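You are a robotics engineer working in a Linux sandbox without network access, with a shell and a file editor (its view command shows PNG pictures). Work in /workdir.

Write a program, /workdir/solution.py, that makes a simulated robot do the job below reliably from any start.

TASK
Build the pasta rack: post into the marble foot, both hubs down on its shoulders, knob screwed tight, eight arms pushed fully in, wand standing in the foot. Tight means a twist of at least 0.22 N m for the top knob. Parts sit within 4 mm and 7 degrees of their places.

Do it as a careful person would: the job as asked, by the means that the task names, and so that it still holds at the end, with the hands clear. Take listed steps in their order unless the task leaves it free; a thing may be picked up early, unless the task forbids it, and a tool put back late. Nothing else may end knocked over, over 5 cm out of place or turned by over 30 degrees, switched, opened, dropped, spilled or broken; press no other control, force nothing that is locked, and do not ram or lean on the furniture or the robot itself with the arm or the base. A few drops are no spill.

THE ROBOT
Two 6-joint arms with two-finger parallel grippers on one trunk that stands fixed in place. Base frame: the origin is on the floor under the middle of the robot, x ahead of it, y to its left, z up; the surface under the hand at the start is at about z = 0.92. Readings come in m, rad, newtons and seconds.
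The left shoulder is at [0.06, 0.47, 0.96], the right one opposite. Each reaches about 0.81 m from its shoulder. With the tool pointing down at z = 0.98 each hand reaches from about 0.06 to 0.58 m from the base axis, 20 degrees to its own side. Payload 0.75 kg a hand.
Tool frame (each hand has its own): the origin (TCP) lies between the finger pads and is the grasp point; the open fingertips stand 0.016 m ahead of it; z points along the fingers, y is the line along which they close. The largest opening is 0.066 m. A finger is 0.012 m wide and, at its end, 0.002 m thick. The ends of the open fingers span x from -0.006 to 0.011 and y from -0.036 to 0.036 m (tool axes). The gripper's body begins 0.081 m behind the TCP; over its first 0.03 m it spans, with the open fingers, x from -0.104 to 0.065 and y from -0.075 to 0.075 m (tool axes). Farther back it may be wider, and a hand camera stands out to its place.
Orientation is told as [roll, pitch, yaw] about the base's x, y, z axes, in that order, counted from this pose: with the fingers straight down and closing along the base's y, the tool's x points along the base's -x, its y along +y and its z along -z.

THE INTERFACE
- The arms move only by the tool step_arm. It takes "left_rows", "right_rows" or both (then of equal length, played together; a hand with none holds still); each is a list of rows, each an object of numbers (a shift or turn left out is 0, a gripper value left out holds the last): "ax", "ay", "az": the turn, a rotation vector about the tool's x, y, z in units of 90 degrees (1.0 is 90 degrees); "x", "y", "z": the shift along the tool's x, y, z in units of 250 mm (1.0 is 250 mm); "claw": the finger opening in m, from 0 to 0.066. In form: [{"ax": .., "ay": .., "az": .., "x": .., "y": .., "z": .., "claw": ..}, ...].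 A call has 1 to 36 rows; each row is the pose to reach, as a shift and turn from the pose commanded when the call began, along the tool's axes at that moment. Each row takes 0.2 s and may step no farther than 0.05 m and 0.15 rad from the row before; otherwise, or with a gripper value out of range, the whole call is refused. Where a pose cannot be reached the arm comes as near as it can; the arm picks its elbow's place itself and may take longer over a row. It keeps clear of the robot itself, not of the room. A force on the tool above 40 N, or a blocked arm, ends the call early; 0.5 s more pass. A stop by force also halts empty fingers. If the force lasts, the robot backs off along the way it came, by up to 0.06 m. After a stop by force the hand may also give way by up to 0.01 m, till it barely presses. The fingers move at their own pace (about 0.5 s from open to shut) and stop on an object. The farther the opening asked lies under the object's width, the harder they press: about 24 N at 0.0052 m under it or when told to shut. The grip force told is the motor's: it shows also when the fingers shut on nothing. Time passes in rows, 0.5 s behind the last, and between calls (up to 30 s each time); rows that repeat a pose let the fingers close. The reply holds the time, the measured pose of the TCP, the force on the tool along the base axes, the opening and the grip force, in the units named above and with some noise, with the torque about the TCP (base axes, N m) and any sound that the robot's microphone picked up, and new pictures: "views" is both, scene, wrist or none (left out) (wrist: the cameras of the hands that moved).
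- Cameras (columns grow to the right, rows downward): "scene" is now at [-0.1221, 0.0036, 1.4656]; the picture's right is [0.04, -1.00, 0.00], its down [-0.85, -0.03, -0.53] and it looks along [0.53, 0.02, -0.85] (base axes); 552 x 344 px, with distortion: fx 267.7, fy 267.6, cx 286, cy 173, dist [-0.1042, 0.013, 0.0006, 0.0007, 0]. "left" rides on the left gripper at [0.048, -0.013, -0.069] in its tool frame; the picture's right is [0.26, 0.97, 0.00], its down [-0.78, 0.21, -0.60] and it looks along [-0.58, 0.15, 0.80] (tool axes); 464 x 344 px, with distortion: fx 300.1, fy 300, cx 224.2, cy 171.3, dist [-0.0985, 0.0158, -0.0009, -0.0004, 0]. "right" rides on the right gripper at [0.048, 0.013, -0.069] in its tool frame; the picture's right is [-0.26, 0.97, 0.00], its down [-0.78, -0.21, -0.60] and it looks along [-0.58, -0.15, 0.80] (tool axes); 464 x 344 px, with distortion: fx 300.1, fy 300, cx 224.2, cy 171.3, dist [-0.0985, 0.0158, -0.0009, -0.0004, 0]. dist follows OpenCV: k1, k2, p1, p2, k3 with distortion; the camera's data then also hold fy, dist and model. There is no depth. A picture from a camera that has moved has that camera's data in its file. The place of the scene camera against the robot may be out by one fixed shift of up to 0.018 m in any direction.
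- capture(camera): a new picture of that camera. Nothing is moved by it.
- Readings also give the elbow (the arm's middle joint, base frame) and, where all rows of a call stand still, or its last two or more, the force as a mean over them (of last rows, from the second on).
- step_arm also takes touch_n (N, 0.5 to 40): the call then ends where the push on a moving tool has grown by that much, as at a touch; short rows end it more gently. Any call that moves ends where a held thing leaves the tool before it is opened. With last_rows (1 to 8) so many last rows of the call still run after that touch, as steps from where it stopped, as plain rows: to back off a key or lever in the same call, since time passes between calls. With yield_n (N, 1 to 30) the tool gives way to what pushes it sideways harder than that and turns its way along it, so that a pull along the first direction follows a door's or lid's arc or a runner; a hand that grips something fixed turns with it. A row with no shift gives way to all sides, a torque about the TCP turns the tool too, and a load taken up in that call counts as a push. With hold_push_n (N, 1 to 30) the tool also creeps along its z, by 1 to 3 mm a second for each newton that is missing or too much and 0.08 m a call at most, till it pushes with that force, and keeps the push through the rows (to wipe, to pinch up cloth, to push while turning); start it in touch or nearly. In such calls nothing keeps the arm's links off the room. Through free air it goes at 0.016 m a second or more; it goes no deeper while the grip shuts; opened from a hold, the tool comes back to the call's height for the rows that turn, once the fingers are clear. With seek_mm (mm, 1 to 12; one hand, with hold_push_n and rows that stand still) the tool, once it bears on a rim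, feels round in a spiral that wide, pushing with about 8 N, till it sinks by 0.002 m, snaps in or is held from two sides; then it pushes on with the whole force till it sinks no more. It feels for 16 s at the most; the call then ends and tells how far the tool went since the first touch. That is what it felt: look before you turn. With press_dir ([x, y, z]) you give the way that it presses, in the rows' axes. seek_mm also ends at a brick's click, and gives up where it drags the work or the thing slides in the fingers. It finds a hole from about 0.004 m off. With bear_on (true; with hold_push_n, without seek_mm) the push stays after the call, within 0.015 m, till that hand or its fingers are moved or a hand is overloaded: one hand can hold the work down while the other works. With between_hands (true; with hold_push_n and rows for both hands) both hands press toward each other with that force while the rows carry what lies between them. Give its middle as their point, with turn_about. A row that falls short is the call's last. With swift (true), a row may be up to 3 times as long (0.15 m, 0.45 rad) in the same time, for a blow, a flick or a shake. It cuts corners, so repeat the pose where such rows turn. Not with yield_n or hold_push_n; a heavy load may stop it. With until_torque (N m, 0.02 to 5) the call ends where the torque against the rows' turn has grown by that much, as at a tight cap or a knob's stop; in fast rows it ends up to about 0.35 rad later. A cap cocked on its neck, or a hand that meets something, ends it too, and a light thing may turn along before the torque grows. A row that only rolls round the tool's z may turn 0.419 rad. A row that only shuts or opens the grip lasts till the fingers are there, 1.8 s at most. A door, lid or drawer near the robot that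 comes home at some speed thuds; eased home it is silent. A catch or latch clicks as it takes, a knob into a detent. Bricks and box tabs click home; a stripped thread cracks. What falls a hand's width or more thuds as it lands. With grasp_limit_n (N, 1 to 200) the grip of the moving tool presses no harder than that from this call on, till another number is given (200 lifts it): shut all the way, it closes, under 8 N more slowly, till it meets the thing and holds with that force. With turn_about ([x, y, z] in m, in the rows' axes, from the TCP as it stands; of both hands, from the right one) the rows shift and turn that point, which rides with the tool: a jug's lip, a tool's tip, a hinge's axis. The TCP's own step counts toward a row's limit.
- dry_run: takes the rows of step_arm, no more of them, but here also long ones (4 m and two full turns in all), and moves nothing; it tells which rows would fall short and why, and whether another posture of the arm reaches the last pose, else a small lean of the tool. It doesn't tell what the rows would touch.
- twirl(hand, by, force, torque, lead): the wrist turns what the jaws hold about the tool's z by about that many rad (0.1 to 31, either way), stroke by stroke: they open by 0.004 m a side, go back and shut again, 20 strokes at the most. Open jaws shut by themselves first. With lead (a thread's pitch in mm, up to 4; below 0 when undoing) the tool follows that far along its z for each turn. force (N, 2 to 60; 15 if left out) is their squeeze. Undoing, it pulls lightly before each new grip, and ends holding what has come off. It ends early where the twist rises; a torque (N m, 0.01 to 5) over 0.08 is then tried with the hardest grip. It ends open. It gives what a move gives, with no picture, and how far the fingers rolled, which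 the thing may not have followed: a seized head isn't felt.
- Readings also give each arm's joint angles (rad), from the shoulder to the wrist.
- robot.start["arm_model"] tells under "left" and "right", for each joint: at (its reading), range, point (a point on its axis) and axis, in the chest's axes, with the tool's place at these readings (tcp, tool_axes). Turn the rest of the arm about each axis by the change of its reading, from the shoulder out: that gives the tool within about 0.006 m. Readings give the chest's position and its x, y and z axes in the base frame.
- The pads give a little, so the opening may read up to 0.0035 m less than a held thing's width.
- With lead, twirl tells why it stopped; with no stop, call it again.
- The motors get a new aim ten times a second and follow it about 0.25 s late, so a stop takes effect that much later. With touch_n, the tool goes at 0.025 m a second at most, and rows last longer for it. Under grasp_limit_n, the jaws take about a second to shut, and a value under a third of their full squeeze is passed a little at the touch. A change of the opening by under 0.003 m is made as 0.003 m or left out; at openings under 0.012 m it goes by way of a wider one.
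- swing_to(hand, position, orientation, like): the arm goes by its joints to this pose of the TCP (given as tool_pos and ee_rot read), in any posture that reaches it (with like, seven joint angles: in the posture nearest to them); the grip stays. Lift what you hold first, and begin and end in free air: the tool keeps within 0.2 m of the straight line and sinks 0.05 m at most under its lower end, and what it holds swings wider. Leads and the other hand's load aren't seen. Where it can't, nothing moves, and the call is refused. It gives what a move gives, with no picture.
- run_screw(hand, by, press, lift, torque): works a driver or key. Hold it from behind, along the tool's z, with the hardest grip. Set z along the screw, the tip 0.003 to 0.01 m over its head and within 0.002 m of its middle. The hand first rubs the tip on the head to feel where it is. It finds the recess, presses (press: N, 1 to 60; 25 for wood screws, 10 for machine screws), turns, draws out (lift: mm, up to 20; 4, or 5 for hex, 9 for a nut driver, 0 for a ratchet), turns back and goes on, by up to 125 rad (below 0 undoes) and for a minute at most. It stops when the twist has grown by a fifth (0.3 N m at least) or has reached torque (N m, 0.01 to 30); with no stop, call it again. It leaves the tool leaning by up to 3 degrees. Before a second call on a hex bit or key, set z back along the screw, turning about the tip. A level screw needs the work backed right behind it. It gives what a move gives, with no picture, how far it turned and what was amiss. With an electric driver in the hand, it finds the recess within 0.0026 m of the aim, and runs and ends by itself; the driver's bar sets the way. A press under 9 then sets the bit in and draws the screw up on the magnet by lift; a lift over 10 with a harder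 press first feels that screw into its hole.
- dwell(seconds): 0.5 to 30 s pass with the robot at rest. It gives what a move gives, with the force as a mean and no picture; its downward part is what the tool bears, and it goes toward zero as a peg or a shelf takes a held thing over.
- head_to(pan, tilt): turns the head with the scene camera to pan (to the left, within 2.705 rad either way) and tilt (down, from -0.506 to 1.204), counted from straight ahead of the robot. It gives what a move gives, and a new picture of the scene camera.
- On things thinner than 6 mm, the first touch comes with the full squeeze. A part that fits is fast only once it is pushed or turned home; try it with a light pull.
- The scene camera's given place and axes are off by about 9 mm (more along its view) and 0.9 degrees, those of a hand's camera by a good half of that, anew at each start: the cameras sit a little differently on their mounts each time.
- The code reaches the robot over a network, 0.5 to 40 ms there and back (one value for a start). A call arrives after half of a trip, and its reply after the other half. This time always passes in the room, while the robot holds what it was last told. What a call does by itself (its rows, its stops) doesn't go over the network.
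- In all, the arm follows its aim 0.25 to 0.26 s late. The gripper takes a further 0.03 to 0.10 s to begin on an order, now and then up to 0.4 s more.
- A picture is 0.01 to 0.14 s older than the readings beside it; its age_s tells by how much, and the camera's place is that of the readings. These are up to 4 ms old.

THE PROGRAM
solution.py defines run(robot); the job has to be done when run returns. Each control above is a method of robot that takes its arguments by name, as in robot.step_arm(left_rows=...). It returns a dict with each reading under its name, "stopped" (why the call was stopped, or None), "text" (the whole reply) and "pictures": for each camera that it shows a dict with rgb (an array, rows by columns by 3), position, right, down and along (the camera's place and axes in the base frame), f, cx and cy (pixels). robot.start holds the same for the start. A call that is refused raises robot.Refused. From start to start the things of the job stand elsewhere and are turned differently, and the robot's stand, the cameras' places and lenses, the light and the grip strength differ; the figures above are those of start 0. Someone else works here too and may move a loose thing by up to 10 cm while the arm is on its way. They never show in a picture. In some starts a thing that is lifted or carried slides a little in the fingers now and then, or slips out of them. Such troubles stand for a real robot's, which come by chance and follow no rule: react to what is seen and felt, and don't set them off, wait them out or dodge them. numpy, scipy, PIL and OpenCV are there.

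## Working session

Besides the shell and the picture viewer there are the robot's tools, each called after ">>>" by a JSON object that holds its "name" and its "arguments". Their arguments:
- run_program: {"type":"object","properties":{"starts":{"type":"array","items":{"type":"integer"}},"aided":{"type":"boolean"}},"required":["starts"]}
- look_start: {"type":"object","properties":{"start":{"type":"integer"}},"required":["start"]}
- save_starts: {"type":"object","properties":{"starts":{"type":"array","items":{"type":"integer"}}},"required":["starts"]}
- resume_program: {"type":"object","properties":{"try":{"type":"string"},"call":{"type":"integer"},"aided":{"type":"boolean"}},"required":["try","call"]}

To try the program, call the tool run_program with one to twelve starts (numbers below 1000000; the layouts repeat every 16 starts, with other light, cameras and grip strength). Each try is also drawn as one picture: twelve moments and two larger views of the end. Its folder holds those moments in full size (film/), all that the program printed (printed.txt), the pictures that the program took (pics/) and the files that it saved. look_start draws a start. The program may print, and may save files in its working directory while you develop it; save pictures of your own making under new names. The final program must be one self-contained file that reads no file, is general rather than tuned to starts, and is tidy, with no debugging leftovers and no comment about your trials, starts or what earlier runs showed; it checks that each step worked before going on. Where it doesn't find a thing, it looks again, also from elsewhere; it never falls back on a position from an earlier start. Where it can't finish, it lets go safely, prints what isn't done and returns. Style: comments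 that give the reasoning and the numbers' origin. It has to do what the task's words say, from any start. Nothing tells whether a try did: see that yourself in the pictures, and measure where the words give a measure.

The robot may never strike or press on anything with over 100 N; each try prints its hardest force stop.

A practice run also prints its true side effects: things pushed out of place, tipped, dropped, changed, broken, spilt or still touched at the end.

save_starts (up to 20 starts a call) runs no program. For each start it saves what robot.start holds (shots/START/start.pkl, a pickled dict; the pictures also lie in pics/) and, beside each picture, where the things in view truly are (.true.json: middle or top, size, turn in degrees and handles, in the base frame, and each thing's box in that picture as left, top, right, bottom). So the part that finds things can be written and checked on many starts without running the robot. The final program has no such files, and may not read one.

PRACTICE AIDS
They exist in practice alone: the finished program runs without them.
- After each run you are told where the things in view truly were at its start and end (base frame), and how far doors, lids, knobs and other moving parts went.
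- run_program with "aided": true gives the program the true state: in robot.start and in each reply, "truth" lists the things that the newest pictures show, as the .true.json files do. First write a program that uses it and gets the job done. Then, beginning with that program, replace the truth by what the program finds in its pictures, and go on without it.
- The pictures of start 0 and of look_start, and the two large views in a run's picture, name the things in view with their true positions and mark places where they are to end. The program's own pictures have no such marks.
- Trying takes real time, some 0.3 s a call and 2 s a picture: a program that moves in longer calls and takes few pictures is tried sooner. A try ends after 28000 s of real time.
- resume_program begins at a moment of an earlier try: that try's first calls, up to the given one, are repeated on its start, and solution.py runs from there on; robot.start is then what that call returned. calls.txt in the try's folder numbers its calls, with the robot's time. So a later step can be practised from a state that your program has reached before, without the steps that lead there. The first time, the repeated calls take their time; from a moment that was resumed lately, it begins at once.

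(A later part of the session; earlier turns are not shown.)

>>> {"name": "run_program", "arguments": {"starts": [81,83,89,99,100,102,104,106,107,94,95,98], "aided": true}}

```text
start 81: the program ran to its end; ended at 3298 s after 1686 calls; force stops 0; side effects: none; picture: runs/036_start81/film.png
truly, at the start (base frame, m): marble foot middle [0.426, -0.01, 0.937], turned 66.0 degrees; rack post middle [0.329, 0.286, 0.933], turned 88.0 degrees; pale hub middle [0.415, 0.229, 0.935], turned 22.0 degrees; dark hub middle [0.429, 0.347, 0.935], turned 53.0 degrees; rack arm middle [0.386, -0.184, 0.941], turned -2.0 degrees; rack arm middle [0.384, -0.217, 0.941], turned -2.0 degrees; rack arm middle [0.383, -0.25, 0.941], turned -2.0 degrees; rack arm middle [0.382, -0.283, 0.941], turned -2.0 degrees; rack arm middle [0.381, -0.316, 0.941], turned -2.0 degrees; rack arm middle [0.379, -0.349, 0.941], turned -2.0 degrees; rack arm middle [0.378, -0.382, 0.941], turned -2.0 degrees; rack arm middle [0.377, -0.415, 0.941], turned -2.0 degrees; red wand middle [0.368, -0.447, 0.941], turned -92.0 degrees; top knob middle [0.487, 0.132, 0.939], turned -75.0 degrees; notched rest middle [0.381, -0.317, 0.93], turned -92.0 degrees; water jug middle [0.62, -0.32, 1.0], turned -90.0 degrees
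truly, at the end (base frame, m): marble foot middle [0.426, -0.01, 0.937], turned 66.0 degrees; rack post middle [0.426, -0.01, 1.091], turned 156.0 degrees; pale hub middle [0.426, -0.01, 1.162], turned -24.0 degrees; dark hub middle [0.426, -0.01, 1.227], turned -70.0 degrees; rack arm middle [0.459, 0.066, 1.159], turned -114.0 degrees; rack arm middle [0.503, 0.02, 1.224], turned 21.0 degrees; rack arm middle [0.396, 0.068, 1.223], turned -69.0 degrees; rack arm middle [0.501, -0.044, 1.16], turned -25.0 degrees; rack arm middle [0.349, 0.023, 1.159], turned -23.0 degrees; rack arm middle [0.454, -0.087, 1.224], turned 110.0 degrees; rack arm middle [0.347, -0.038, 1.223], turned -161.0 degrees; rack arm middle [0.392, -0.085, 1.158], turned 66.0 degrees; red wand middle [0.494, 0.017, 1.008], turned 5.0 degrees; top knob middle [0.426, -0.01, 1.261], turned -115.0 degrees; notched rest middle [0.381, -0.316, 0.93], turned -92.0 degrees; tumbler middle [0.58, -0.46, 0.968], turned 176.0 degrees
truly, parts that move: kitchen scale tare button slides from 0 (shut) to 2 (open) mm: -0 at the start, -0 to -0 on the way, -0 at the end; peninsula top drawer slides from 0 (shut) to 395 (open) mm: 0 at the start, 0 to 0 on the way, 0 at the end
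Setback: the post does not hang right in the fingers.
Setback: injected drop.
Setback: the knob is not where it was.
The knob held against 0.38 N m.
Setback: injected drop.
calls 1686 pictures 324 sim 3298s cpu 361s wall 4739s

start 83: the program ran to its end; ended at 2818 s after 1496 calls; force stops 0; side effects: none; picture: runs/036_start83/film.png
truly, at the start (base frame, m): marble foot middle [0.398, -0.013, 0.937], turned 94.0 degrees; rack post middle [0.297, 0.311, 0.933], turned 93.0 degrees; pale hub middle [0.384, 0.218, 0.935], turned -87.0 degrees; dark hub middle [0.488, 0.145, 0.935], turned -85.0 degrees; rack arm middle [0.327, -0.145, 0.941], turned 14.0 degrees; rack arm middle [0.335, -0.177, 0.941], turned 14.0 degrees; rack arm middle [0.343, -0.209, 0.941], turned 14.0 degrees; rack arm middle [0.351, -0.241, 0.941], turned 14.0 degrees; rack arm middle [0.358, -0.273, 0.941], turned 14.0 degrees; rack arm middle [0.366, -0.305, 0.941], turned 14.0 degrees; rack arm middle [0.374, -0.337, 0.941], turned 14.0 degrees; rack arm middle [0.382, -0.369, 0.941], turned 14.0 degrees; red wand middle [0.383, -0.403, 0.941], turned -76.0 degrees; top knob middle [0.407, 0.318, 0.939], turned -77.0 degrees; notched rest middle [0.359, -0.274, 0.93], turned -76.0 degrees; water jug middle [0.62, -0.32, 1.0], turned -90.0 degrees
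truly, at the end (base frame, m): marble foot middle [0.398, -0.013, 0.937], turned 94.0 degrees; rack post middle [0.398, -0.012, 1.091], turned 94.0 degrees; pale hub middle [0.398, -0.012, 1.162], turned 4.0 degrees; dark hub middle [0.399, -0.012, 1.227], turned -41.0 degrees; rack arm middle [0.453, 0.05, 1.223], turned 49.0 degrees; rack arm middle [0.48, -0.006, 1.16], turned -175.0 degrees; rack arm middle [0.391, 0.07, 1.159], turned -85.0 degrees; rack arm middle [0.462, -0.066, 1.224], turned -40.0 degrees; rack arm middle [0.337, 0.043, 1.223], turned 138.0 degrees; rack arm middle [0.404, -0.095, 1.158], turned 94.0 degrees; rack arm middle [0.314, -0.02, 1.158], turned -175.0 degrees; rack arm middle [0.345, -0.076, 1.224], turned 50.0 degrees; red wand middle [0.447, 0.043, 1.008], turned -149.0 degrees; top knob middle [0.398, -0.012, 1.261], turned 163.0 degrees; notched rest middle [0.358, -0.273, 0.93], turned -76.0 degrees; tumbler middle [0.58, -0.46, 0.968], turned 176.0 degrees
truly, parts that move: kitchen scale tare button slides from 0 (shut) to 2 (open) mm: -0 at the start, -0 to -0 on the way, -0 at the end; peninsula top drawer slides from 0 (shut) to 395 (open) mm: 0 at the start, 0 to 0 on the way, 0 at the end
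Setback: the post does not hang right in the fingers.
The knob held against 0.28 N m.
Setback: injected drop.
Setback: the right arm was stopped: out of reach.
calls 1496 pictures 259 sim 2818s cpu 275s wall 4205s

start 89: the program ran to its end; ended at 2904 s after 1576 calls; force stops 0; side effects: none; picture: runs/036_start89/film.png
truly, at the start (base frame, m): marble foot middle [0.415, -0.002, 0.937], turned -157.0 degrees; rack post middle [0.296, 0.293, 0.933], turned 94.0 degrees; pale hub middle [0.471, 0.302, 0.935], turned 33.0 degrees; dark hub middle [0.39, 0.179, 0.935], turned 103.0 degrees; rack arm middle [0.363, -0.167, 0.941], turned -3.0 degrees; rack arm middle [0.361, -0.2, 0.941], turned -3.0 degrees; rack arm middle [0.359, -0.233, 0.941], turned -3.0 degrees; rack arm middle [0.358, -0.266, 0.941], turned -3.0 degrees; rack arm middle [0.356, -0.299, 0.941], turned -3.0 degrees; rack arm middle [0.354, -0.332, 0.941], turned -3.0 degrees; rack arm middle [0.352, -0.364, 0.941], turned -3.0 degrees; rack arm middle [0.35, -0.397, 0.941], turned -3.0 degrees; red wand middle [0.341, -0.43, 0.941], turned -93.0 degrees; top knob middle [0.401, 0.41, 0.939], turned 114.0 degrees; notched rest middle [0.356, -0.3, 0.93], turned -93.0 degrees; water jug middle [0.62, -0.32, 1.0], turned -90.0 degrees
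truly, at the end (base frame, m): marble foot middle [0.415, -0.002, 0.937], turned -157.0 degrees; rack post middle [0.415, -0.002, 1.091], turned 113.0 degrees; pale hub middle [0.415, -0.002, 1.162], turned -157.0 degrees; dark hub middle [0.415, -0.003, 1.227], turned 68.0 degrees; rack arm middle [0.446, 0.075, 1.223], turned -111.0 degrees; rack arm middle [0.491, 0.031, 1.159], turned 23.0 degrees; rack arm middle [0.382, 0.074, 1.159], turned 113.0 degrees; rack arm middle [0.491, -0.034, 1.224], turned -23.0 degrees; rack arm middle [0.338, 0.029, 1.223], turned -23.0 degrees; rack arm middle [0.448, -0.078, 1.159], turned 113.0 degrees; rack arm middle [0.339, -0.035, 1.158], turned -156.0 degrees; rack arm middle [0.384, -0.079, 1.223], turned -112.0 degrees; red wand middle [0.347, 0.025, 1.008], turned -105.0 degrees; top knob middle [0.415, -0.002, 1.261], turned 150.0 degrees; notched rest middle [0.356, -0.298, 0.93], turned -93.0 degrees; tumbler middle [0.58, -0.46, 0.968], turned 176.0 degrees
truly, parts that move: kitchen scale tare button slides from 0 (shut) to 2 (open) mm: -0 at the start, -0 to -0 on the way, -0 at the end; peninsula top drawer slides from 0 (shut) to 395 (open) mm: 0 at the start, 0 to 0 on the way, 0 at the end
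Setback: the post does not hang right in the fingers.
The knob held against 0.37 N m.
Setback: injected drop.
calls 1576 pictures 295 sim 2904s cpu 300s wall 4205s

start 99: the program ran to its end; ended at 3067 s after 1629 calls; force stops 0; side effects: none; picture: runs/036_start99/film.png
truly, at the start (base frame, m): marble foot middle [0.398, -0.013, 0.937], turned 94.0 degrees; rack post middle [0.297, 0.311, 0.933], turned 93.0 degrees; pale hub middle [0.384, 0.218, 0.935], turned -87.0 degrees; dark hub middle [0.488, 0.145, 0.935], turned -85.0 degrees; rack arm middle [0.327, -0.145, 0.941], turned 14.0 degrees; rack arm middle [0.335, -0.177, 0.941], turned 14.0 degrees; rack arm middle [0.343, -0.209, 0.941], turned 14.0 degrees; rack arm middle [0.351, -0.241, 0.941], turned 14.0 degrees; rack arm middle [0.358, -0.273, 0.941], turned 14.0 degrees; rack arm middle [0.366, -0.305, 0.941], turned 14.0 degrees; rack arm middle [0.374, -0.337, 0.941], turned 14.0 degrees; rack arm middle [0.382, -0.369, 0.941], turned 14.0 degrees; red wand middle [0.383, -0.403, 0.941], turned -76.0 degrees; top knob middle [0.407, 0.318, 0.939], turned -77.0 degrees; notched rest middle [0.359, -0.274, 0.93], turned -76.0 degrees; water jug middle [0.62, -0.32, 1.0], turned -90.0 degrees
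truly, at the end (base frame, m): marble foot middle [0.398, -0.013, 0.937], turned 94.0 degrees; rack post middle [0.398, -0.012, 1.091], turned 93.0 degrees; pale hub middle [0.398, -0.012, 1.162], turned -88.0 degrees; dark hub middle [0.399, -0.013, 1.227], turned -42.0 degrees; rack arm middle [0.454, 0.049, 1.223], turned 48.0 degrees; rack arm middle [0.481, -0.01, 1.159], turned 1.0 degrees; rack arm middle [0.395, 0.07, 1.158], turned -88.0 degrees; rack arm middle [0.459, -0.069, 1.224], turned -43.0 degrees; rack arm middle [0.337, 0.043, 1.224], turned -42.0 degrees; rack arm middle [0.316, -0.015, 1.159], turned -178.0 degrees; rack arm middle [0.401, -0.095, 1.159], turned -88.0 degrees; rack arm middle [0.343, -0.074, 1.223], turned -132.0 degrees; red wand middle [0.446, 0.043, 1.008], turned 14.0 degrees; top knob middle [0.398, -0.012, 1.261], turned 174.0 degrees; notched rest middle [0.358, -0.268, 0.93], turned -76.0 degrees; teapot lid middle [0.156, -0.83, 1.049], turned 180.0 degrees
truly, parts that move: kitchen scale tare button slides from 0 (shut) to 2 (open) mm: -0 at the start, -0 to -0 on the way, -0 at the end; peninsula top drawer slides from 0 (shut) to 395 (open) mm: 0 at the start, 0 to 0 on the way, 0 at the end
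Setback: the post does not hang right in the fingers.
The knob held against 0.61 N m.
Setback: injected drop.
Setback: the rod 7 is not where it was.
Setback: the rod 2 has come out a little.
Setback: the rod 6 is not where it was.
calls 1629 pictures 316 sim 3067s cpu 335s wall 4576s

start 100: the program ran to its end; ended at 2791 s after 708 calls; force stops 0; side effects: none; picture: runs/036_start100/film.png
truly, at the start (base frame, m): marble foot middle [0.379, 0.002, 0.937], turned 97.0 degrees; rack post middle [0.319, 0.319, 0.933], turned 85.0 degrees; pale hub middle [0.486, 0.302, 0.935], turned 163.0 degrees; dark hub middle [0.482, 0.173, 0.935], turned -100.0 degrees; rack arm middle [0.38, -0.155, 0.941], turned 7.0 degrees; rack arm middle [0.384, -0.187, 0.941], turned 7.0 degrees; rack arm middle [0.388, -0.22, 0.941], turned 7.0 degrees; rack arm middle [0.392, -0.253, 0.941], turned 7.0 degrees; rack arm middle [0.396, -0.286, 0.941], turned 7.0 degrees; rack arm middle [0.4, -0.318, 0.941], turned 7.0 degrees; rack arm middle [0.405, -0.351, 0.941], turned 7.0 degrees; rack arm middle [0.409, -0.384, 0.941], turned 7.0 degrees; red wand middle [0.406, -0.418, 0.941], turned -83.0 degrees; top knob middle [0.43, 0.398, 0.939], turned -128.0 degrees; notched rest middle [0.396, -0.287, 0.93], turned -83.0 degrees; water jug middle [0.62, -0.32, 1.0], turned -90.0 degrees
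truly, at the end (base frame, m): marble foot middle [0.379, 0.002, 0.937], turned 97.0 degrees; rack post middle [0.38, 0.002, 1.091], turned 98.0 degrees; pale hub middle [0.38, 0.003, 1.162], turned 98.0 degrees; dark hub middle [0.38, 0.002, 1.227], turned 54.0 degrees; rack arm middle [0.38, -0.155, 0.941], turned 7.0 degrees; rack arm middle [0.384, -0.187, 0.941], turned 7.0 degrees; rack arm middle [0.388, -0.22, 0.941], turned 7.0 degrees; rack arm middle [0.392, -0.253, 0.941], turned 7.0 degrees; rack arm middle [0.396, -0.286, 0.941], turned 7.0 degrees; rack arm middle [0.4, -0.318, 0.941], turned 7.0 degrees; rack arm middle [0.405, -0.351, 0.941], turned 7.0 degrees; rack arm middle [0.409, -0.384, 0.941], turned 7.0 degrees; red wand middle [0.406, -0.418, 0.941], turned -83.0 degrees; notched rest middle [0.396, -0.287, 0.93], turned -83.0 degrees; tumbler middle [0.58, -0.46, 0.968], turned 176.0 degrees; cup middle [0.584, -0.59, 0.957], turned 180.0 degrees
truly, parts that move: kitchen scale tare button slides from 0 (shut) to 2 (open) mm: -0 at the start, -0 to -0 on the way, -0 at the end; nutcracker lever turns from -4 (shut) to 100 (open) degrees: 100 at the start, 100 to 100 on the way, 100 at the end
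Setback: the post does not hang right in the fingers.
Setback: injected drop.
Setback: the right arm was stopped: out of reach.
Setback: not found: knob.
Setback: not found: knob.
Setback: not found: knob.
Setback: not found: knob.
Setback: not found: knob.
Setback: not found: knob.
Setback: not found: knob.
Setback: not found: knob.
Setback: not found: knob.
Setback: not found: knob.
Not done: the knob.
Not done: the rod 1.
Not done: the rod 2.
Not done: the rod 3.
Not done: the rod 4.
Not done: the rod 5.
Not done: the rod 6.
Not done: the rod 7.
Not done: the rod 8.
Not done: the wand.
calls 708 pictures 194 sim 2791s cpu 1079s wall 4642s

start 102: the program ran to its end; ended at 3235 s after 1707 calls; force stops 0; side effects: none; picture: runs/036_start102/film.png
truly, at the start (base frame, m): marble foot middle [0.42, 0.0, 0.937], turned 86.0 degrees; rack post middle [0.3, 0.23, 0.933], turned 91.0 degrees; pale hub middle [0.432, 0.473, 0.935], turned 110.0 degrees; dark hub middle [0.394, 0.289, 0.935], turned -40.0 degrees; rack arm middle [0.392, -0.179, 0.941], turned 1.0 degrees; rack arm middle [0.393, -0.212, 0.941], turned 1.0 degrees; rack arm middle [0.394, -0.245, 0.941], turned 1.0 degrees; rack arm middle [0.395, -0.278, 0.941], turned 1.0 degrees; rack arm middle [0.395, -0.311, 0.941], turned 1.0 degrees; rack arm middle [0.396, -0.344, 0.941], turned 1.0 degrees; rack arm middle [0.397, -0.377, 0.941], turned 1.0 degrees; rack arm middle [0.397, -0.41, 0.941], turned 1.0 degrees; red wand middle [0.391, -0.443, 0.941], turned -89.0 degrees; top knob middle [0.459, 0.386, 0.939], turned 163.0 degrees; notched rest middle [0.395, -0.312, 0.93], turned -89.0 degrees; water jug middle [0.62, -0.32, 1.0], turned -90.0 degrees
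truly, at the end (base frame, m): marble foot middle [0.42, 0.0, 0.937], turned 86.0 degrees; rack post middle [0.42, 0.0, 1.091], turned -4.0 degrees; pale hub middle [0.419, 0.001, 1.162], turned 86.0 degrees; dark hub middle [0.42, 0.0, 1.227], turned -49.0 degrees; rack arm middle [0.482, 0.055, 1.223], turned -139.0 degrees; rack arm middle [0.423, 0.084, 1.159], turned 87.0 degrees; rack arm middle [0.365, 0.062, 1.224], turned -49.0 degrees; rack arm middle [0.474, -0.062, 1.223], turned -48.0 degrees; rack arm middle [0.337, 0.006, 1.158], turned -4.0 degrees; rack arm middle [0.413, -0.082, 1.159], turned -94.0 degrees; rack arm middle [0.358, -0.054, 1.224], turned 41.0 degrees; red wand middle [0.476, 0.048, 1.008], turned -73.0 degrees; top knob middle [0.42, 0.0, 1.261], turned 43.0 degrees; notched rest middle [0.395, -0.31, 0.93], turned -89.0 degrees; tumbler middle [0.58, -0.46, 0.968], turned 176.0 degrees; cup middle [0.584, -0.59, 0.957], turned 180.0 degrees
truly, parts that move: kitchen scale tare button slides from 0 (shut) to 2 (open) mm: -0 at the start, -0 to -0 on the way, -0 at the end; peninsula top drawer slides from 0 (shut) to 395 (open) mm: 0 at the start, 0 to 0 on the way, 0 at the end; peninsula second drawer slides from 0 (shut) to 395 (open) mm: 0 at the start, 0 to 0 on the way, 0 at the end
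Setback: the post does not hang right in the fingers.
Setback: injected drop.
The knob held against 0.39 N m.
Setback: injected drop.
Setback: no free way for the right arm.
Setback: no free way for the right arm.
calls 1707 pictures 320 sim 3235s cpu 353s wall 4719s

start 104: the program ran to its end; ended at 3262 s after 1497 calls; force stops 0; side effects: none; picture: runs/036_start104/film.png
truly, at the start (base frame, m): marble foot middle [0.403, 0.011, 0.937], turned -69.0 degrees; rack post middle [0.302, 0.287, 0.933], turned 91.0 degrees; pale hub middle [0.432, 0.311, 0.935], turned -174.0 degrees; dark hub middle [0.385, 0.193, 0.935], turned -180.0 degrees; rack arm middle [0.444, -0.143, 0.941], turned -2.0 degrees; rack arm middle [0.443, -0.176, 0.941], turned -2.0 degrees; rack arm middle [0.441, -0.209, 0.941], turned -2.0 degrees; rack arm middle [0.44, -0.242, 0.941], turned -2.0 degrees; rack arm middle [0.439, -0.275, 0.941], turned -2.0 degrees; rack arm middle [0.438, -0.308, 0.941], turned -2.0 degrees; rack arm middle [0.436, -0.341, 0.941], turned -2.0 degrees; rack arm middle [0.435, -0.374, 0.941], turned -2.0 degrees; red wand middle [0.426, -0.406, 0.941], turned -92.0 degrees; top knob middle [0.434, 0.397, 0.939], turned -131.0 degrees; notched rest middle [0.439, -0.276, 0.93], turned -92.0 degrees; water jug middle [0.62, -0.32, 1.0], turned -90.0 degrees
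truly, at the end (base frame, m): marble foot middle [0.403, 0.011, 0.937], turned -69.0 degrees; rack post middle [0.403, 0.011, 1.091], turned 111.0 degrees; pale hub middle [0.403, 0.011, 1.162], turned 22.0 degrees; dark hub middle [0.403, 0.012, 1.227], turned 65.0 degrees; rack arm middle [0.436, 0.088, 1.223], turned 68.0 degrees; rack arm middle [0.374, 0.088, 1.159], turned 110.0 degrees; rack arm middle [0.479, -0.021, 1.223], turned -22.0 degrees; rack arm middle [0.328, 0.047, 1.223], turned -26.0 degrees; rack arm middle [0.432, -0.067, 1.158], turned 110.0 degrees; rack arm middle [0.327, -0.023, 1.159], turned 25.0 degrees; rack arm middle [0.369, -0.064, 1.224], turned 66.0 degrees; top knob middle [0.403, 0.011, 1.261], turned 129.0 degrees; notched rest middle [0.439, -0.274, 0.93], turned -92.0 degrees; tumbler middle [0.58, -0.46, 0.968], turned 176.0 degrees; cup middle [0.584, -0.59, 0.957], turned 180.0 degrees; water jug middle [0.62, -0.32, 1.0], turned -90.0 degrees
truly, parts that move: kitchen scale tare button slides from 0 (shut) to 2 (open) mm: -0 at the start, -0 to -0 on the way, -0 at the end; nutcracker lever turns from -4 (shut) to 100 (open) degrees: 100 at the start, 100 to 100 on the way, 100 at the end; peninsula top drawer slides from 0 (shut) to 395 (open) mm: 0 at the start, 0 to 0 on the way, 0 at the end
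Setback: the post does not hang right in the fingers.
The knob held against 0.40 N m.
Setback: injected drop.
Setback: not found: wand.
Setback: the wand has moved.
Setback: the wand is not where it was.
Setback: not found: wand.
Setback: not found: wand.
Setback: not found: wand.
Setback: not found: wand.
Setback: not found: wand.
Setback: not found: wand.
Setback: not found: wand.
Setback: not found: wand.
Not done: the wand.
calls 1497 pictures 314 sim 3262s cpu 309s wall 4776s

start 106: the program ran to its end; ended at 2672 s after 1424 calls; force stops 0; side effects: none; picture: runs/036_start106/film.png
truly, at the start (base frame, m): marble foot middle [0.434, -0.027, 0.937], turned 2.0 degrees; rack post middle [0.312, 0.305, 0.933], turned 96.0 degrees; pale hub middle [0.44, 0.281, 0.935], turned 150.0 degrees; dark hub middle [0.422, 0.17, 0.935], turned 117.0 degrees; rack arm middle [0.439, -0.198, 0.941], turned -13.0 degrees; rack arm middle [0.432, -0.23, 0.941], turned -13.0 degrees; rack arm middle [0.424, -0.262, 0.941], turned -13.0 degrees; rack arm middle [0.417, -0.294, 0.941], turned -13.0 degrees; rack arm middle [0.409, -0.326, 0.941], turned -13.0 degrees; rack arm middle [0.402, -0.358, 0.941], turned -13.0 degrees; rack arm middle [0.394, -0.391, 0.941], turned -13.0 degrees; rack arm middle [0.387, -0.423, 0.941], turned -13.0 degrees; red wand middle [0.372, -0.453, 0.941], turned -103.0 degrees; top knob middle [0.496, 0.42, 0.939], turned 4.0 degrees; notched rest middle [0.409, -0.327, 0.93], turned -103.0 degrees; water jug middle [0.62, -0.32, 1.0], turned -90.0 degrees
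truly, at the end (base frame, m): marble foot middle [0.434, -0.027, 0.937], turned 2.0 degrees; rack post middle [0.434, -0.027, 1.091], turned -178.0 degrees; pale hub middle [0.434, -0.026, 1.162], turned -88.0 degrees; dark hub middle [0.434, -0.027, 1.227], turned -43.0 degrees; rack arm middle [0.488, 0.036, 1.224], turned -130.0 degrees; rack arm middle [0.517, -0.024, 1.159], turned 2.0 degrees; rack arm middle [0.429, 0.056, 1.158], turned -86.0 degrees; rack arm middle [0.494, -0.083, 1.225], turned -43.0 degrees; rack arm middle [0.372, 0.029, 1.224], turned -42.0 degrees; rack arm middle [0.529, -0.335, 0.926], turned 57.0 degrees; rack arm middle [0.438, -0.109, 1.16], turned -87.0 degrees; rack arm middle [0.351, -0.031, 1.159], turned -177.0 degrees; red wand middle [0.372, -0.452, 0.941], turned -103.0 degrees; top knob middle [0.434, -0.026, 1.261], turned -132.0 degrees; notched rest middle [0.41, -0.325, 0.93], turned -103.0 degrees; tumbler middle [0.58, -0.46, 0.968], turned 176.0 degrees
truly, parts that move: kitchen scale tare button slides from 0 (shut) to 2 (open) mm: -0 at the start, -0 to -0 on the way, -0 at the end; nutcracker lever turns from -4 (shut) to 100 (open) degrees: 100 at the start, 100 to 100 on the way, 100 at the end; peninsula top drawer slides from 0 (shut) to 395 (open) mm: 0 at the start, 0 to 0 on the way, 0 at the end
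Setback: the post does not hang right in the fingers.
The knob held against 0.37 N m.
Setback: injected drop.
Setback: the rod 6 seems to lie where neither hand can take it.
Setback: the rod 6 seems to lie where neither hand can take it.
Setback: the rod 6 seems to lie where neither hand can take it.
Setback: the rod 6 seems to lie where neither hand can take it.
Setback: the rod 6 seems to lie where neither hand can take it.
Setback: the rod 6 seems to lie where neither hand can take it.
Setback: the rod 6 seems to lie where neither hand can take it.
Setback: the rod 6 seems to lie where neither hand can take it.
Setback: the rod 6 seems to lie where neither hand can take it.
Setback: the rod 6 seems to lie where neither hand can take it.
Setback: the rod 6 seems to lie where neither hand can take it.
Setback: the rod 6 seems to lie where neither hand can take it.
Setback: the right arm was stopped: out of reach.
Setback: the rod 6 seems to lie where neither hand can take it.
Not done: the rod 6.
Not done: the wand.
calls 1424 pictures 214 sim 2672s cpu 227s wall 3795s

start 107: the program ran to its end; ended at 2729 s after 1376 calls; force stops 0; side effects: none; picture: runs/036_start107/film.png
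truly, at the start (base frame, m): marble foot middle [0.417, 0.018, 0.937], turned -106.0 degrees; rack post middle [0.284, 0.304, 0.933], turned 90.0 degrees; pale hub middle [0.451, 0.511, 0.935], turned -52.0 degrees; dark hub middle [0.456, 0.208, 0.935], turned 13.0 degrees; rack arm middle [0.375, -0.126, 0.941], turned 7.0 degrees; rack arm middle [0.379, -0.159, 0.941], turned 7.0 degrees; rack arm middle [0.383, -0.191, 0.941], turned 7.0 degrees; rack arm middle [0.388, -0.224, 0.941], turned 7.0 degrees; rack arm middle [0.392, -0.257, 0.941], turned 7.0 degrees; rack arm middle [0.396, -0.289, 0.941], turned 7.0 degrees; rack arm middle [0.4, -0.322, 0.941], turned 7.0 degrees; rack arm middle [0.404, -0.355, 0.941], turned 7.0 degrees; red wand middle [0.401, -0.389, 0.941], turned -83.0 degrees; top knob middle [0.368, 0.299, 0.939], turned 79.0 degrees; notched rest middle [0.392, -0.258, 0.93], turned -83.0 degrees; walnut middle [0.58, 0.12, 0.951], turned -168.0 degrees
truly, at the end (base frame, m): marble foot middle [0.417, 0.018, 0.937], turned -106.0 degrees; rack post middle [0.417, 0.018, 1.091], turned 164.0 degrees; pale hub middle [0.417, 0.019, 1.162], turned 74.0 degrees; dark hub middle [0.417, 0.018, 1.227], turned -61.0 degrees; rack arm middle [0.488, 0.06, 1.223], turned 31.0 degrees; rack arm middle [0.444, 0.097, 1.158], turned -109.0 degrees; rack arm middle [0.496, -0.006, 1.158], turned -17.0 degrees; rack arm middle [0.55, -0.312, 0.926], turned -74.0 degrees; rack arm middle [0.375, 0.09, 1.224], turned 121.0 degrees; rack arm middle [0.459, -0.054, 1.223], turned -59.0 degrees; rack arm middle [0.338, 0.041, 1.159], turned -15.0 degrees; rack arm middle [0.394, -0.061, 1.16], turned -106.0 degrees; red wand middle [0.404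, -0.388, 0.941], turned -81.0 degrees; top knob middle [0.417, 0.018, 1.261], turned -46.0 degrees; notched rest middle [0.395, -0.255, 0.93], turned -83.0 degrees; tumbler middle [0.58, -0.46, 0.968], turned 176.0 degrees
truly, parts that move: kitchen scale tare button slides from 0 (shut) to 2 (open) mm: -0 at the start, -0 to -0 on the way, -0 at the end; peninsula top drawer slides from 0 (shut) to 395 (open) mm: 0 at the start, 0 to 0 on the way, 0 at the end; citrus press lever turns from -6 (shut) to 95 (open) degrees: 95 at the start, 95 to 95 on the way, 95 at the end; soda maker gas button slides from 0 (shut) to 7 (open) mm: -0 at the start, -0 to -0 on the way, -0 at the end
Setback: the post does not hang right in the fingers.
The knob held against 0.43 N m.
Setback: injected drop.
Setback: the rod 4 seems to lie where neither hand can take it.
Setback: the rod 4 seems to lie where neither hand can take it.
Setback: the rod 4 seems to lie where neither hand can take it.
Setback: the rod 4 seems to lie where neither hand can take it.
Setback: the rod 4 seems to lie where neither hand can take it.
Setback: the rod 4 seems to lie where neither hand can take it.
Setback: the rod 4 seems to lie where neither hand can take it.
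Setback: the rod 4 seems to lie where neither hand can take it.
Setback: the rod 4 seems to lie where neither hand can take it.
Setback: the rod 4 seems to lie where neither hand can take it.
Setback: the rod 4 seems to lie where neither hand can take it.
Setback: the rod 4 seems to lie where neither hand can take it.
Setback: the rod 4 seems to lie where neither hand can take it.
Setback: the rod 4 seems to lie where neither hand can take it.
Not done: the rod 4.
Not done: the wand.
calls 1376 pictures 241 sim 2729s cpu 276s wall 4000s

start 94: the program ran to its end; ended at 3448 s after 1802 calls; force stops 0; side effects: none; picture: runs/036_start94/film.png
truly, at the start (base frame, m): marble foot middle [0.409, -0.042, 0.937], turned -93.0 degrees; rack post middle [0.361, 0.233, 0.933], turned 98.0 degrees; pale hub middle [0.471, 0.086, 0.935], turned 93.0 degrees; dark hub middle [0.496, 0.426, 0.935], turned -22.0 degrees; rack arm middle [0.397, -0.217, 0.941], turned -5.0 degrees; rack arm middle [0.394, -0.25, 0.941], turned -5.0 degrees; rack arm middle [0.391, -0.283, 0.941], turned -5.0 degrees; rack arm middle [0.387, -0.316, 0.941], turned -5.0 degrees; rack arm middle [0.384, -0.349, 0.941], turned -5.0 degrees; rack arm middle [0.381, -0.381, 0.941], turned -5.0 degrees; rack arm middle [0.378, -0.414, 0.941], turned -5.0 degrees; rack arm middle [0.375, -0.447, 0.941], turned -5.0 degrees; red wand middle [0.364, -0.479, 0.941], turned -95.0 degrees; top knob middle [0.548, 0.174, 0.939], turned -87.0 degrees; notched rest middle [0.384, -0.35, 0.93], turned -95.0 degrees; orange half middle [0.65, -0.16, 0.951], turned -168.0 degrees
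truly, at the end (base frame, m): marble foot middle [0.409, -0.042, 0.937], turned -93.0 degrees; rack post middle [0.409, -0.042, 1.091], turned 87.0 degrees; pale hub middle [0.409, -0.042, 1.162], turned 87.0 degrees; dark hub middle [0.41, -0.042, 1.227], turned -139.0 degrees; rack arm middle [0.472, 0.013, 1.224], turned -138.0 degrees; rack arm middle [0.414, 0.041, 1.158], turned -93.0 degrees; rack arm middle [0.356, 0.021, 1.223], turned 131.0 degrees; rack arm middle [0.464, -0.104, 1.224], turned 131.0 degrees; rack arm middle [0.326, -0.038, 1.158], turned -3.0 degrees; rack arm middle [0.406, -0.125, 1.159], turned -92.0 degrees; rack arm middle [0.348, -0.098, 1.223], turned 42.0 degrees; red wand middle [0.355, -0.091, 1.008], turned -63.0 degrees; top knob middle [0.409, -0.042, 1.261], turned -72.0 degrees; notched rest middle [0.384, -0.348, 0.93], turned -96.0 degrees; teapot lid middle [0.206, -0.88, 1.049], turned -180.0 degrees; tumbler middle [0.63, -0.51, 0.968], turned 176.0 degrees
truly, parts that move: kitchen scale tare button slides from 0 (shut) to 2 (open) mm: -0 at the start, -0 to -0 on the way, -0 at the end; peninsula top drawer slides from 0 (shut) to 395 (open) mm: 0 at the start, 0 to 0 on the way, 0 at the end
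Setback: the post is not where it was.
The knob held against 0.33 N m.
Setback: injected drop.
calls 1802 pictures 353 sim 3448s cpu 373s wall 5018s

start 95: the program ran to its end; ended at 2660 s after 748 calls; force stops 0; side effects: pr knob on the floor; picture: runs/036_start95/film.png
truly, at the start (base frame, m): marble foot middle [0.406, -0.002, 0.937], turned -101.0 degrees; rack post middle [0.34, 0.273, 0.933], turned 92.0 degrees; pale hub middle [0.488, 0.448, 0.935], turned -124.0 degrees; dark hub middle [0.419, 0.209, 0.935], turned 146.0 degrees; rack arm middle [0.436, -0.193, 0.941], turned -5.0 degrees; rack arm middle [0.433, -0.226, 0.941], turned -5.0 degrees; rack arm middle [0.431, -0.259, 0.941], turned -5.0 degrees; rack arm middle [0.428, -0.292, 0.941], turned -5.0 degrees; rack arm middle [0.425, -0.325, 0.941], turned -5.0 degrees; rack arm middle [0.422, -0.358, 0.941], turned -5.0 degrees; rack arm middle [0.419, -0.391, 0.941], turned -5.0 degrees; rack arm middle [0.417, -0.424, 0.941], turned -5.0 degrees; red wand middle [0.406, -0.456, 0.941], turned -95.0 degrees; top knob middle [0.284, 0.3, 0.939], turned 5.0 degrees; notched rest middle [0.425, -0.326, 0.93], turned -95.0 degrees; water jug middle [0.62, -0.32, 1.0], turned -90.0 degrees
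truly, at the end (base frame, m): marble foot middle [0.406, -0.002, 0.937], turned -101.0 degrees; rack post middle [0.406, -0.002, 1.091], turned 169.0 degrees; pale hub middle [0.406, -0.002, 1.162], turned 79.0 degrees; dark hub middle [0.405, -0.002, 1.227], turned 124.0 degrees; rack arm middle [0.436, -0.193, 0.941], turned -5.0 degrees; rack arm middle [0.433, -0.226, 0.941], turned -5.0 degrees; rack arm middle [0.431, -0.259, 0.941], turned -5.0 degrees; rack arm middle [0.428, -0.292, 0.941], turned -5.0 degrees; rack arm middle [0.425, -0.325, 0.941], turned -5.0 degrees; rack arm middle [0.422, -0.358, 0.941], turned -5.0 degrees; rack arm middle [0.419, -0.391, 0.941], turned -5.0 degrees; rack arm middle [0.417, -0.424, 0.941], turned -5.0 degrees; red wand middle [0.406, -0.456, 0.941], turned -95.0 degrees; notched rest middle [0.425, -0.326, 0.93], turned -95.0 degrees; tumbler middle [0.58, -0.46, 0.968], turned 176.0 degrees; cup middle [0.584, -0.59, 0.957], turned 180.0 degrees
truly, parts that move: kitchen scale tare button slides from 0 (shut) to 2 (open) mm: -0 at the start, -0 to -0 on the way, -0 at the end; nutcracker lever turns from -4 (shut) to 100 (open) degrees: 100 at the start, 100 to 100 on the way, 100 at the end
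Setback: the foot is not where it was.
Setback: the post does not hang right in the fingers.
Setback: injected drop.
Setback: not found: knob.
Setback: not found: knob.
Setback: not found: knob.
Setback: not found: knob.
Setback: not found: knob.
Setback: not found: knob.
Setback: not found: knob.
Setback: not found: knob.
Setback: not found: knob.
Setback: not found: knob.
Setback: not found: knob.
Not done: the knob.
Not done: the rod 1.
Not done: the rod 2.
Not done: the rod 3.
Not done: the rod 4.
Not done: the rod 5.
Not done: the rod 6.
Not done: the rod 7.
Not done: the rod 8.
Not done: the wand.
calls 748 pictures 210 sim 2660s cpu 921s wall 3740s

start 98: the program ran to its end; ended at 1434 s after 733 calls; force stops 0; side effects: none; picture: runs/036_start98/film.png
truly, at the start (base frame, m): marble foot middle [0.43, -0.031, 0.937], turned -97.0 degrees; rack post middle [0.34, 0.305, 0.933], turned 91.0 degrees; pale hub middle [0.534, 0.288, 0.935], turned 118.0 degrees; dark hub middle [0.453, 0.123, 0.935], turned -26.0 degrees; rack arm middle [0.44, -0.158, 0.941], turned 5.0 degrees; rack arm middle [0.443, -0.191, 0.941], turned 5.0 degrees; rack arm middle [0.445, -0.224, 0.941], turned 5.0 degrees; rack arm middle [0.448, -0.257, 0.941], turned 5.0 degrees; rack arm middle [0.451, -0.29, 0.941], turned 5.0 degrees; rack arm middle [0.453, -0.323, 0.941], turned 5.0 degrees; rack arm middle [0.456, -0.356, 0.941], turned 5.0 degrees; rack arm middle [0.459, -0.388, 0.941], turned 5.0 degrees; red wand middle [0.454, -0.422, 0.941], turned -85.0 degrees; top knob middle [0.4, 0.45, 0.939], turned -165.0 degrees; notched rest middle [0.451, -0.291, 0.93], turned -85.0 degrees; water jug middle [0.67, -0.32, 1.0], turned -90.0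 degrees
truly, at the end (base frame, m): marble foot middle [0.43, -0.031, 0.937], turned -97.0 degrees; rack post middle [0.43, -0.032, 1.091], turned 83.0 degrees; pale hub middle [0.43, -0.032, 1.162], turned -97.0 degrees; dark hub middle [0.43, -0.032, 1.227], turned -142.0 degrees; rack arm middle [0.44, -0.158, 0.941], turned 5.0 degrees; rack arm middle [0.443, -0.191, 0.941], turned 5.0 degrees; rack arm middle [0.445, -0.224, 0.941], turned 5.0 degrees; rack arm middle [0.448, -0.257, 0.941], turned 5.0 degrees; rack arm middle [0.451, -0.29, 0.941], turned 5.0 degrees; rack arm middle [0.453, -0.323, 0.941], turned 5.0 degrees; rack arm middle [0.456, -0.356, 0.941], turned 5.0 degrees; rack arm middle [0.459, -0.388, 0.941], turned 5.0 degrees; red wand middle [0.454, -0.422, 0.941], turned -85.0 degrees; top knob middle [0.653, -0.199, 0.935], turned -159.0 degrees; notched rest middle [0.451, -0.291, 0.93], turned -85.0 degrees; teapot lid middle [0.206, -0.83, 1.049], turned 180.0 degrees
truly, parts that move: kitchen scale tare button slides from 0 (shut) to 2 (open) mm: -0 at the start, -0 to -0 on the way, -0 at the end; tin cupboard left door turns from 0 (shut) to 92 (open) degrees: 0 at the start, 0 to 0 on the way, 0 at the end; peninsula top drawer slides from 0 (shut) to 395 (open) mm: 0 at the start, 0 to 0 on the way, 0 at the end
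Setback: the post does not hang right in the fingers.
Setback: the left arm was stopped: stopped in row 6 (left hand): the held thing left the tool; the commanded p
Setback: the pale hub is not where it was.
Setback: the pale hub is not where it was.
Setback: the fingers shut to 3 mm, not on the knob.
Setback: the knob is not where it was.
Setback: the knob is not where it was.
Setback: the knob is not where it was.
Setback: the knob is not where it was.
Setback: the knob is not where it was.
Setback: the knob is not where it was.
Setback: the knob does not show in its seat.
Setback: the knob seems to lie where neither hand can take it.
Setback: the right arm was stopped: out of reach.
Setback: the knob seems to lie where neither hand can take it.
Setback: the knob seems to lie where neither hand can take it.
Not done: the knob.
Not done: the rod 1.
Not done: the rod 2.
Not done: the rod 3.
Not done: the rod 4.
Not done: the rod 5.
Not done: the rod 6.
Not done: the rod 7.
Not done: the rod 8.
Not done: the wand.
calls 733 pictures 190 sim 1434s cpu 219s wall 1942s
```

```bash
cd /workdir && ls && ls runs | tail -15 && wc -l src/*.py && cat runs/036_start98/printed.txt | tail -30
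```

```text
build.py
pics
runs
shots
solution.py
src
start0
tmp
035_start89
035_start92
035_start93
036_start100
036_start102
036_start104
036_start106
036_start107
036_start81
036_start83
036_start89
036_start94
036_start95
036_start98
036_start99
   114 src/a_math.py
   180 src/b_shapes.py
   194 src/c_belief.py
   132 src/d_space.py
   125 src/e_motion.py
   364 src/f_vision.py
   177 src/g_finding.py
   169 src/h_parts.py
   481 src/i_hands.py
   132 src/j_fitting.py
   100 src/k_screwing.py
   299 src/l_job.py
  2467 total
Setback: the post does not hang right in the fingers.
Setback: the left arm was stopped: stopped in row 6 (left hand): the held thing left the tool; the commanded p
Setback: the pale hub is not where it was.
Setback: the pale hub is not where it was.
Setback: the fingers shut to 3 mm, not on the knob.
Setback: the knob is not where it was.
Setback: the knob is not where it was.
Setback: the knob is not where it was.
Setback: the knob is not where it was.
Setback: the knob is not where it was.
Setback: the knob is not where it was.
Setback: the knob does not show in its seat.
Setback: the knob seems to lie where neither hand can take it.
Setback: the right arm was stopped: out of reach.
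Setback: the knob seems to lie where neither hand can take it.
Setback: the knob seems to lie where neither hand can take it.
Not done: the knob.
Not done: the rod 1.
Not done: the rod 2.
Not done: the rod 3.
Not done: the rod 4.
Not done: the rod 5.
Not done: the rod 6.
Not done: the rod 7.
Not done: the rod 8.
Not done: the wand.
calls 733 pictures 190 sim 1434s cpu 219s wall 1942s
```

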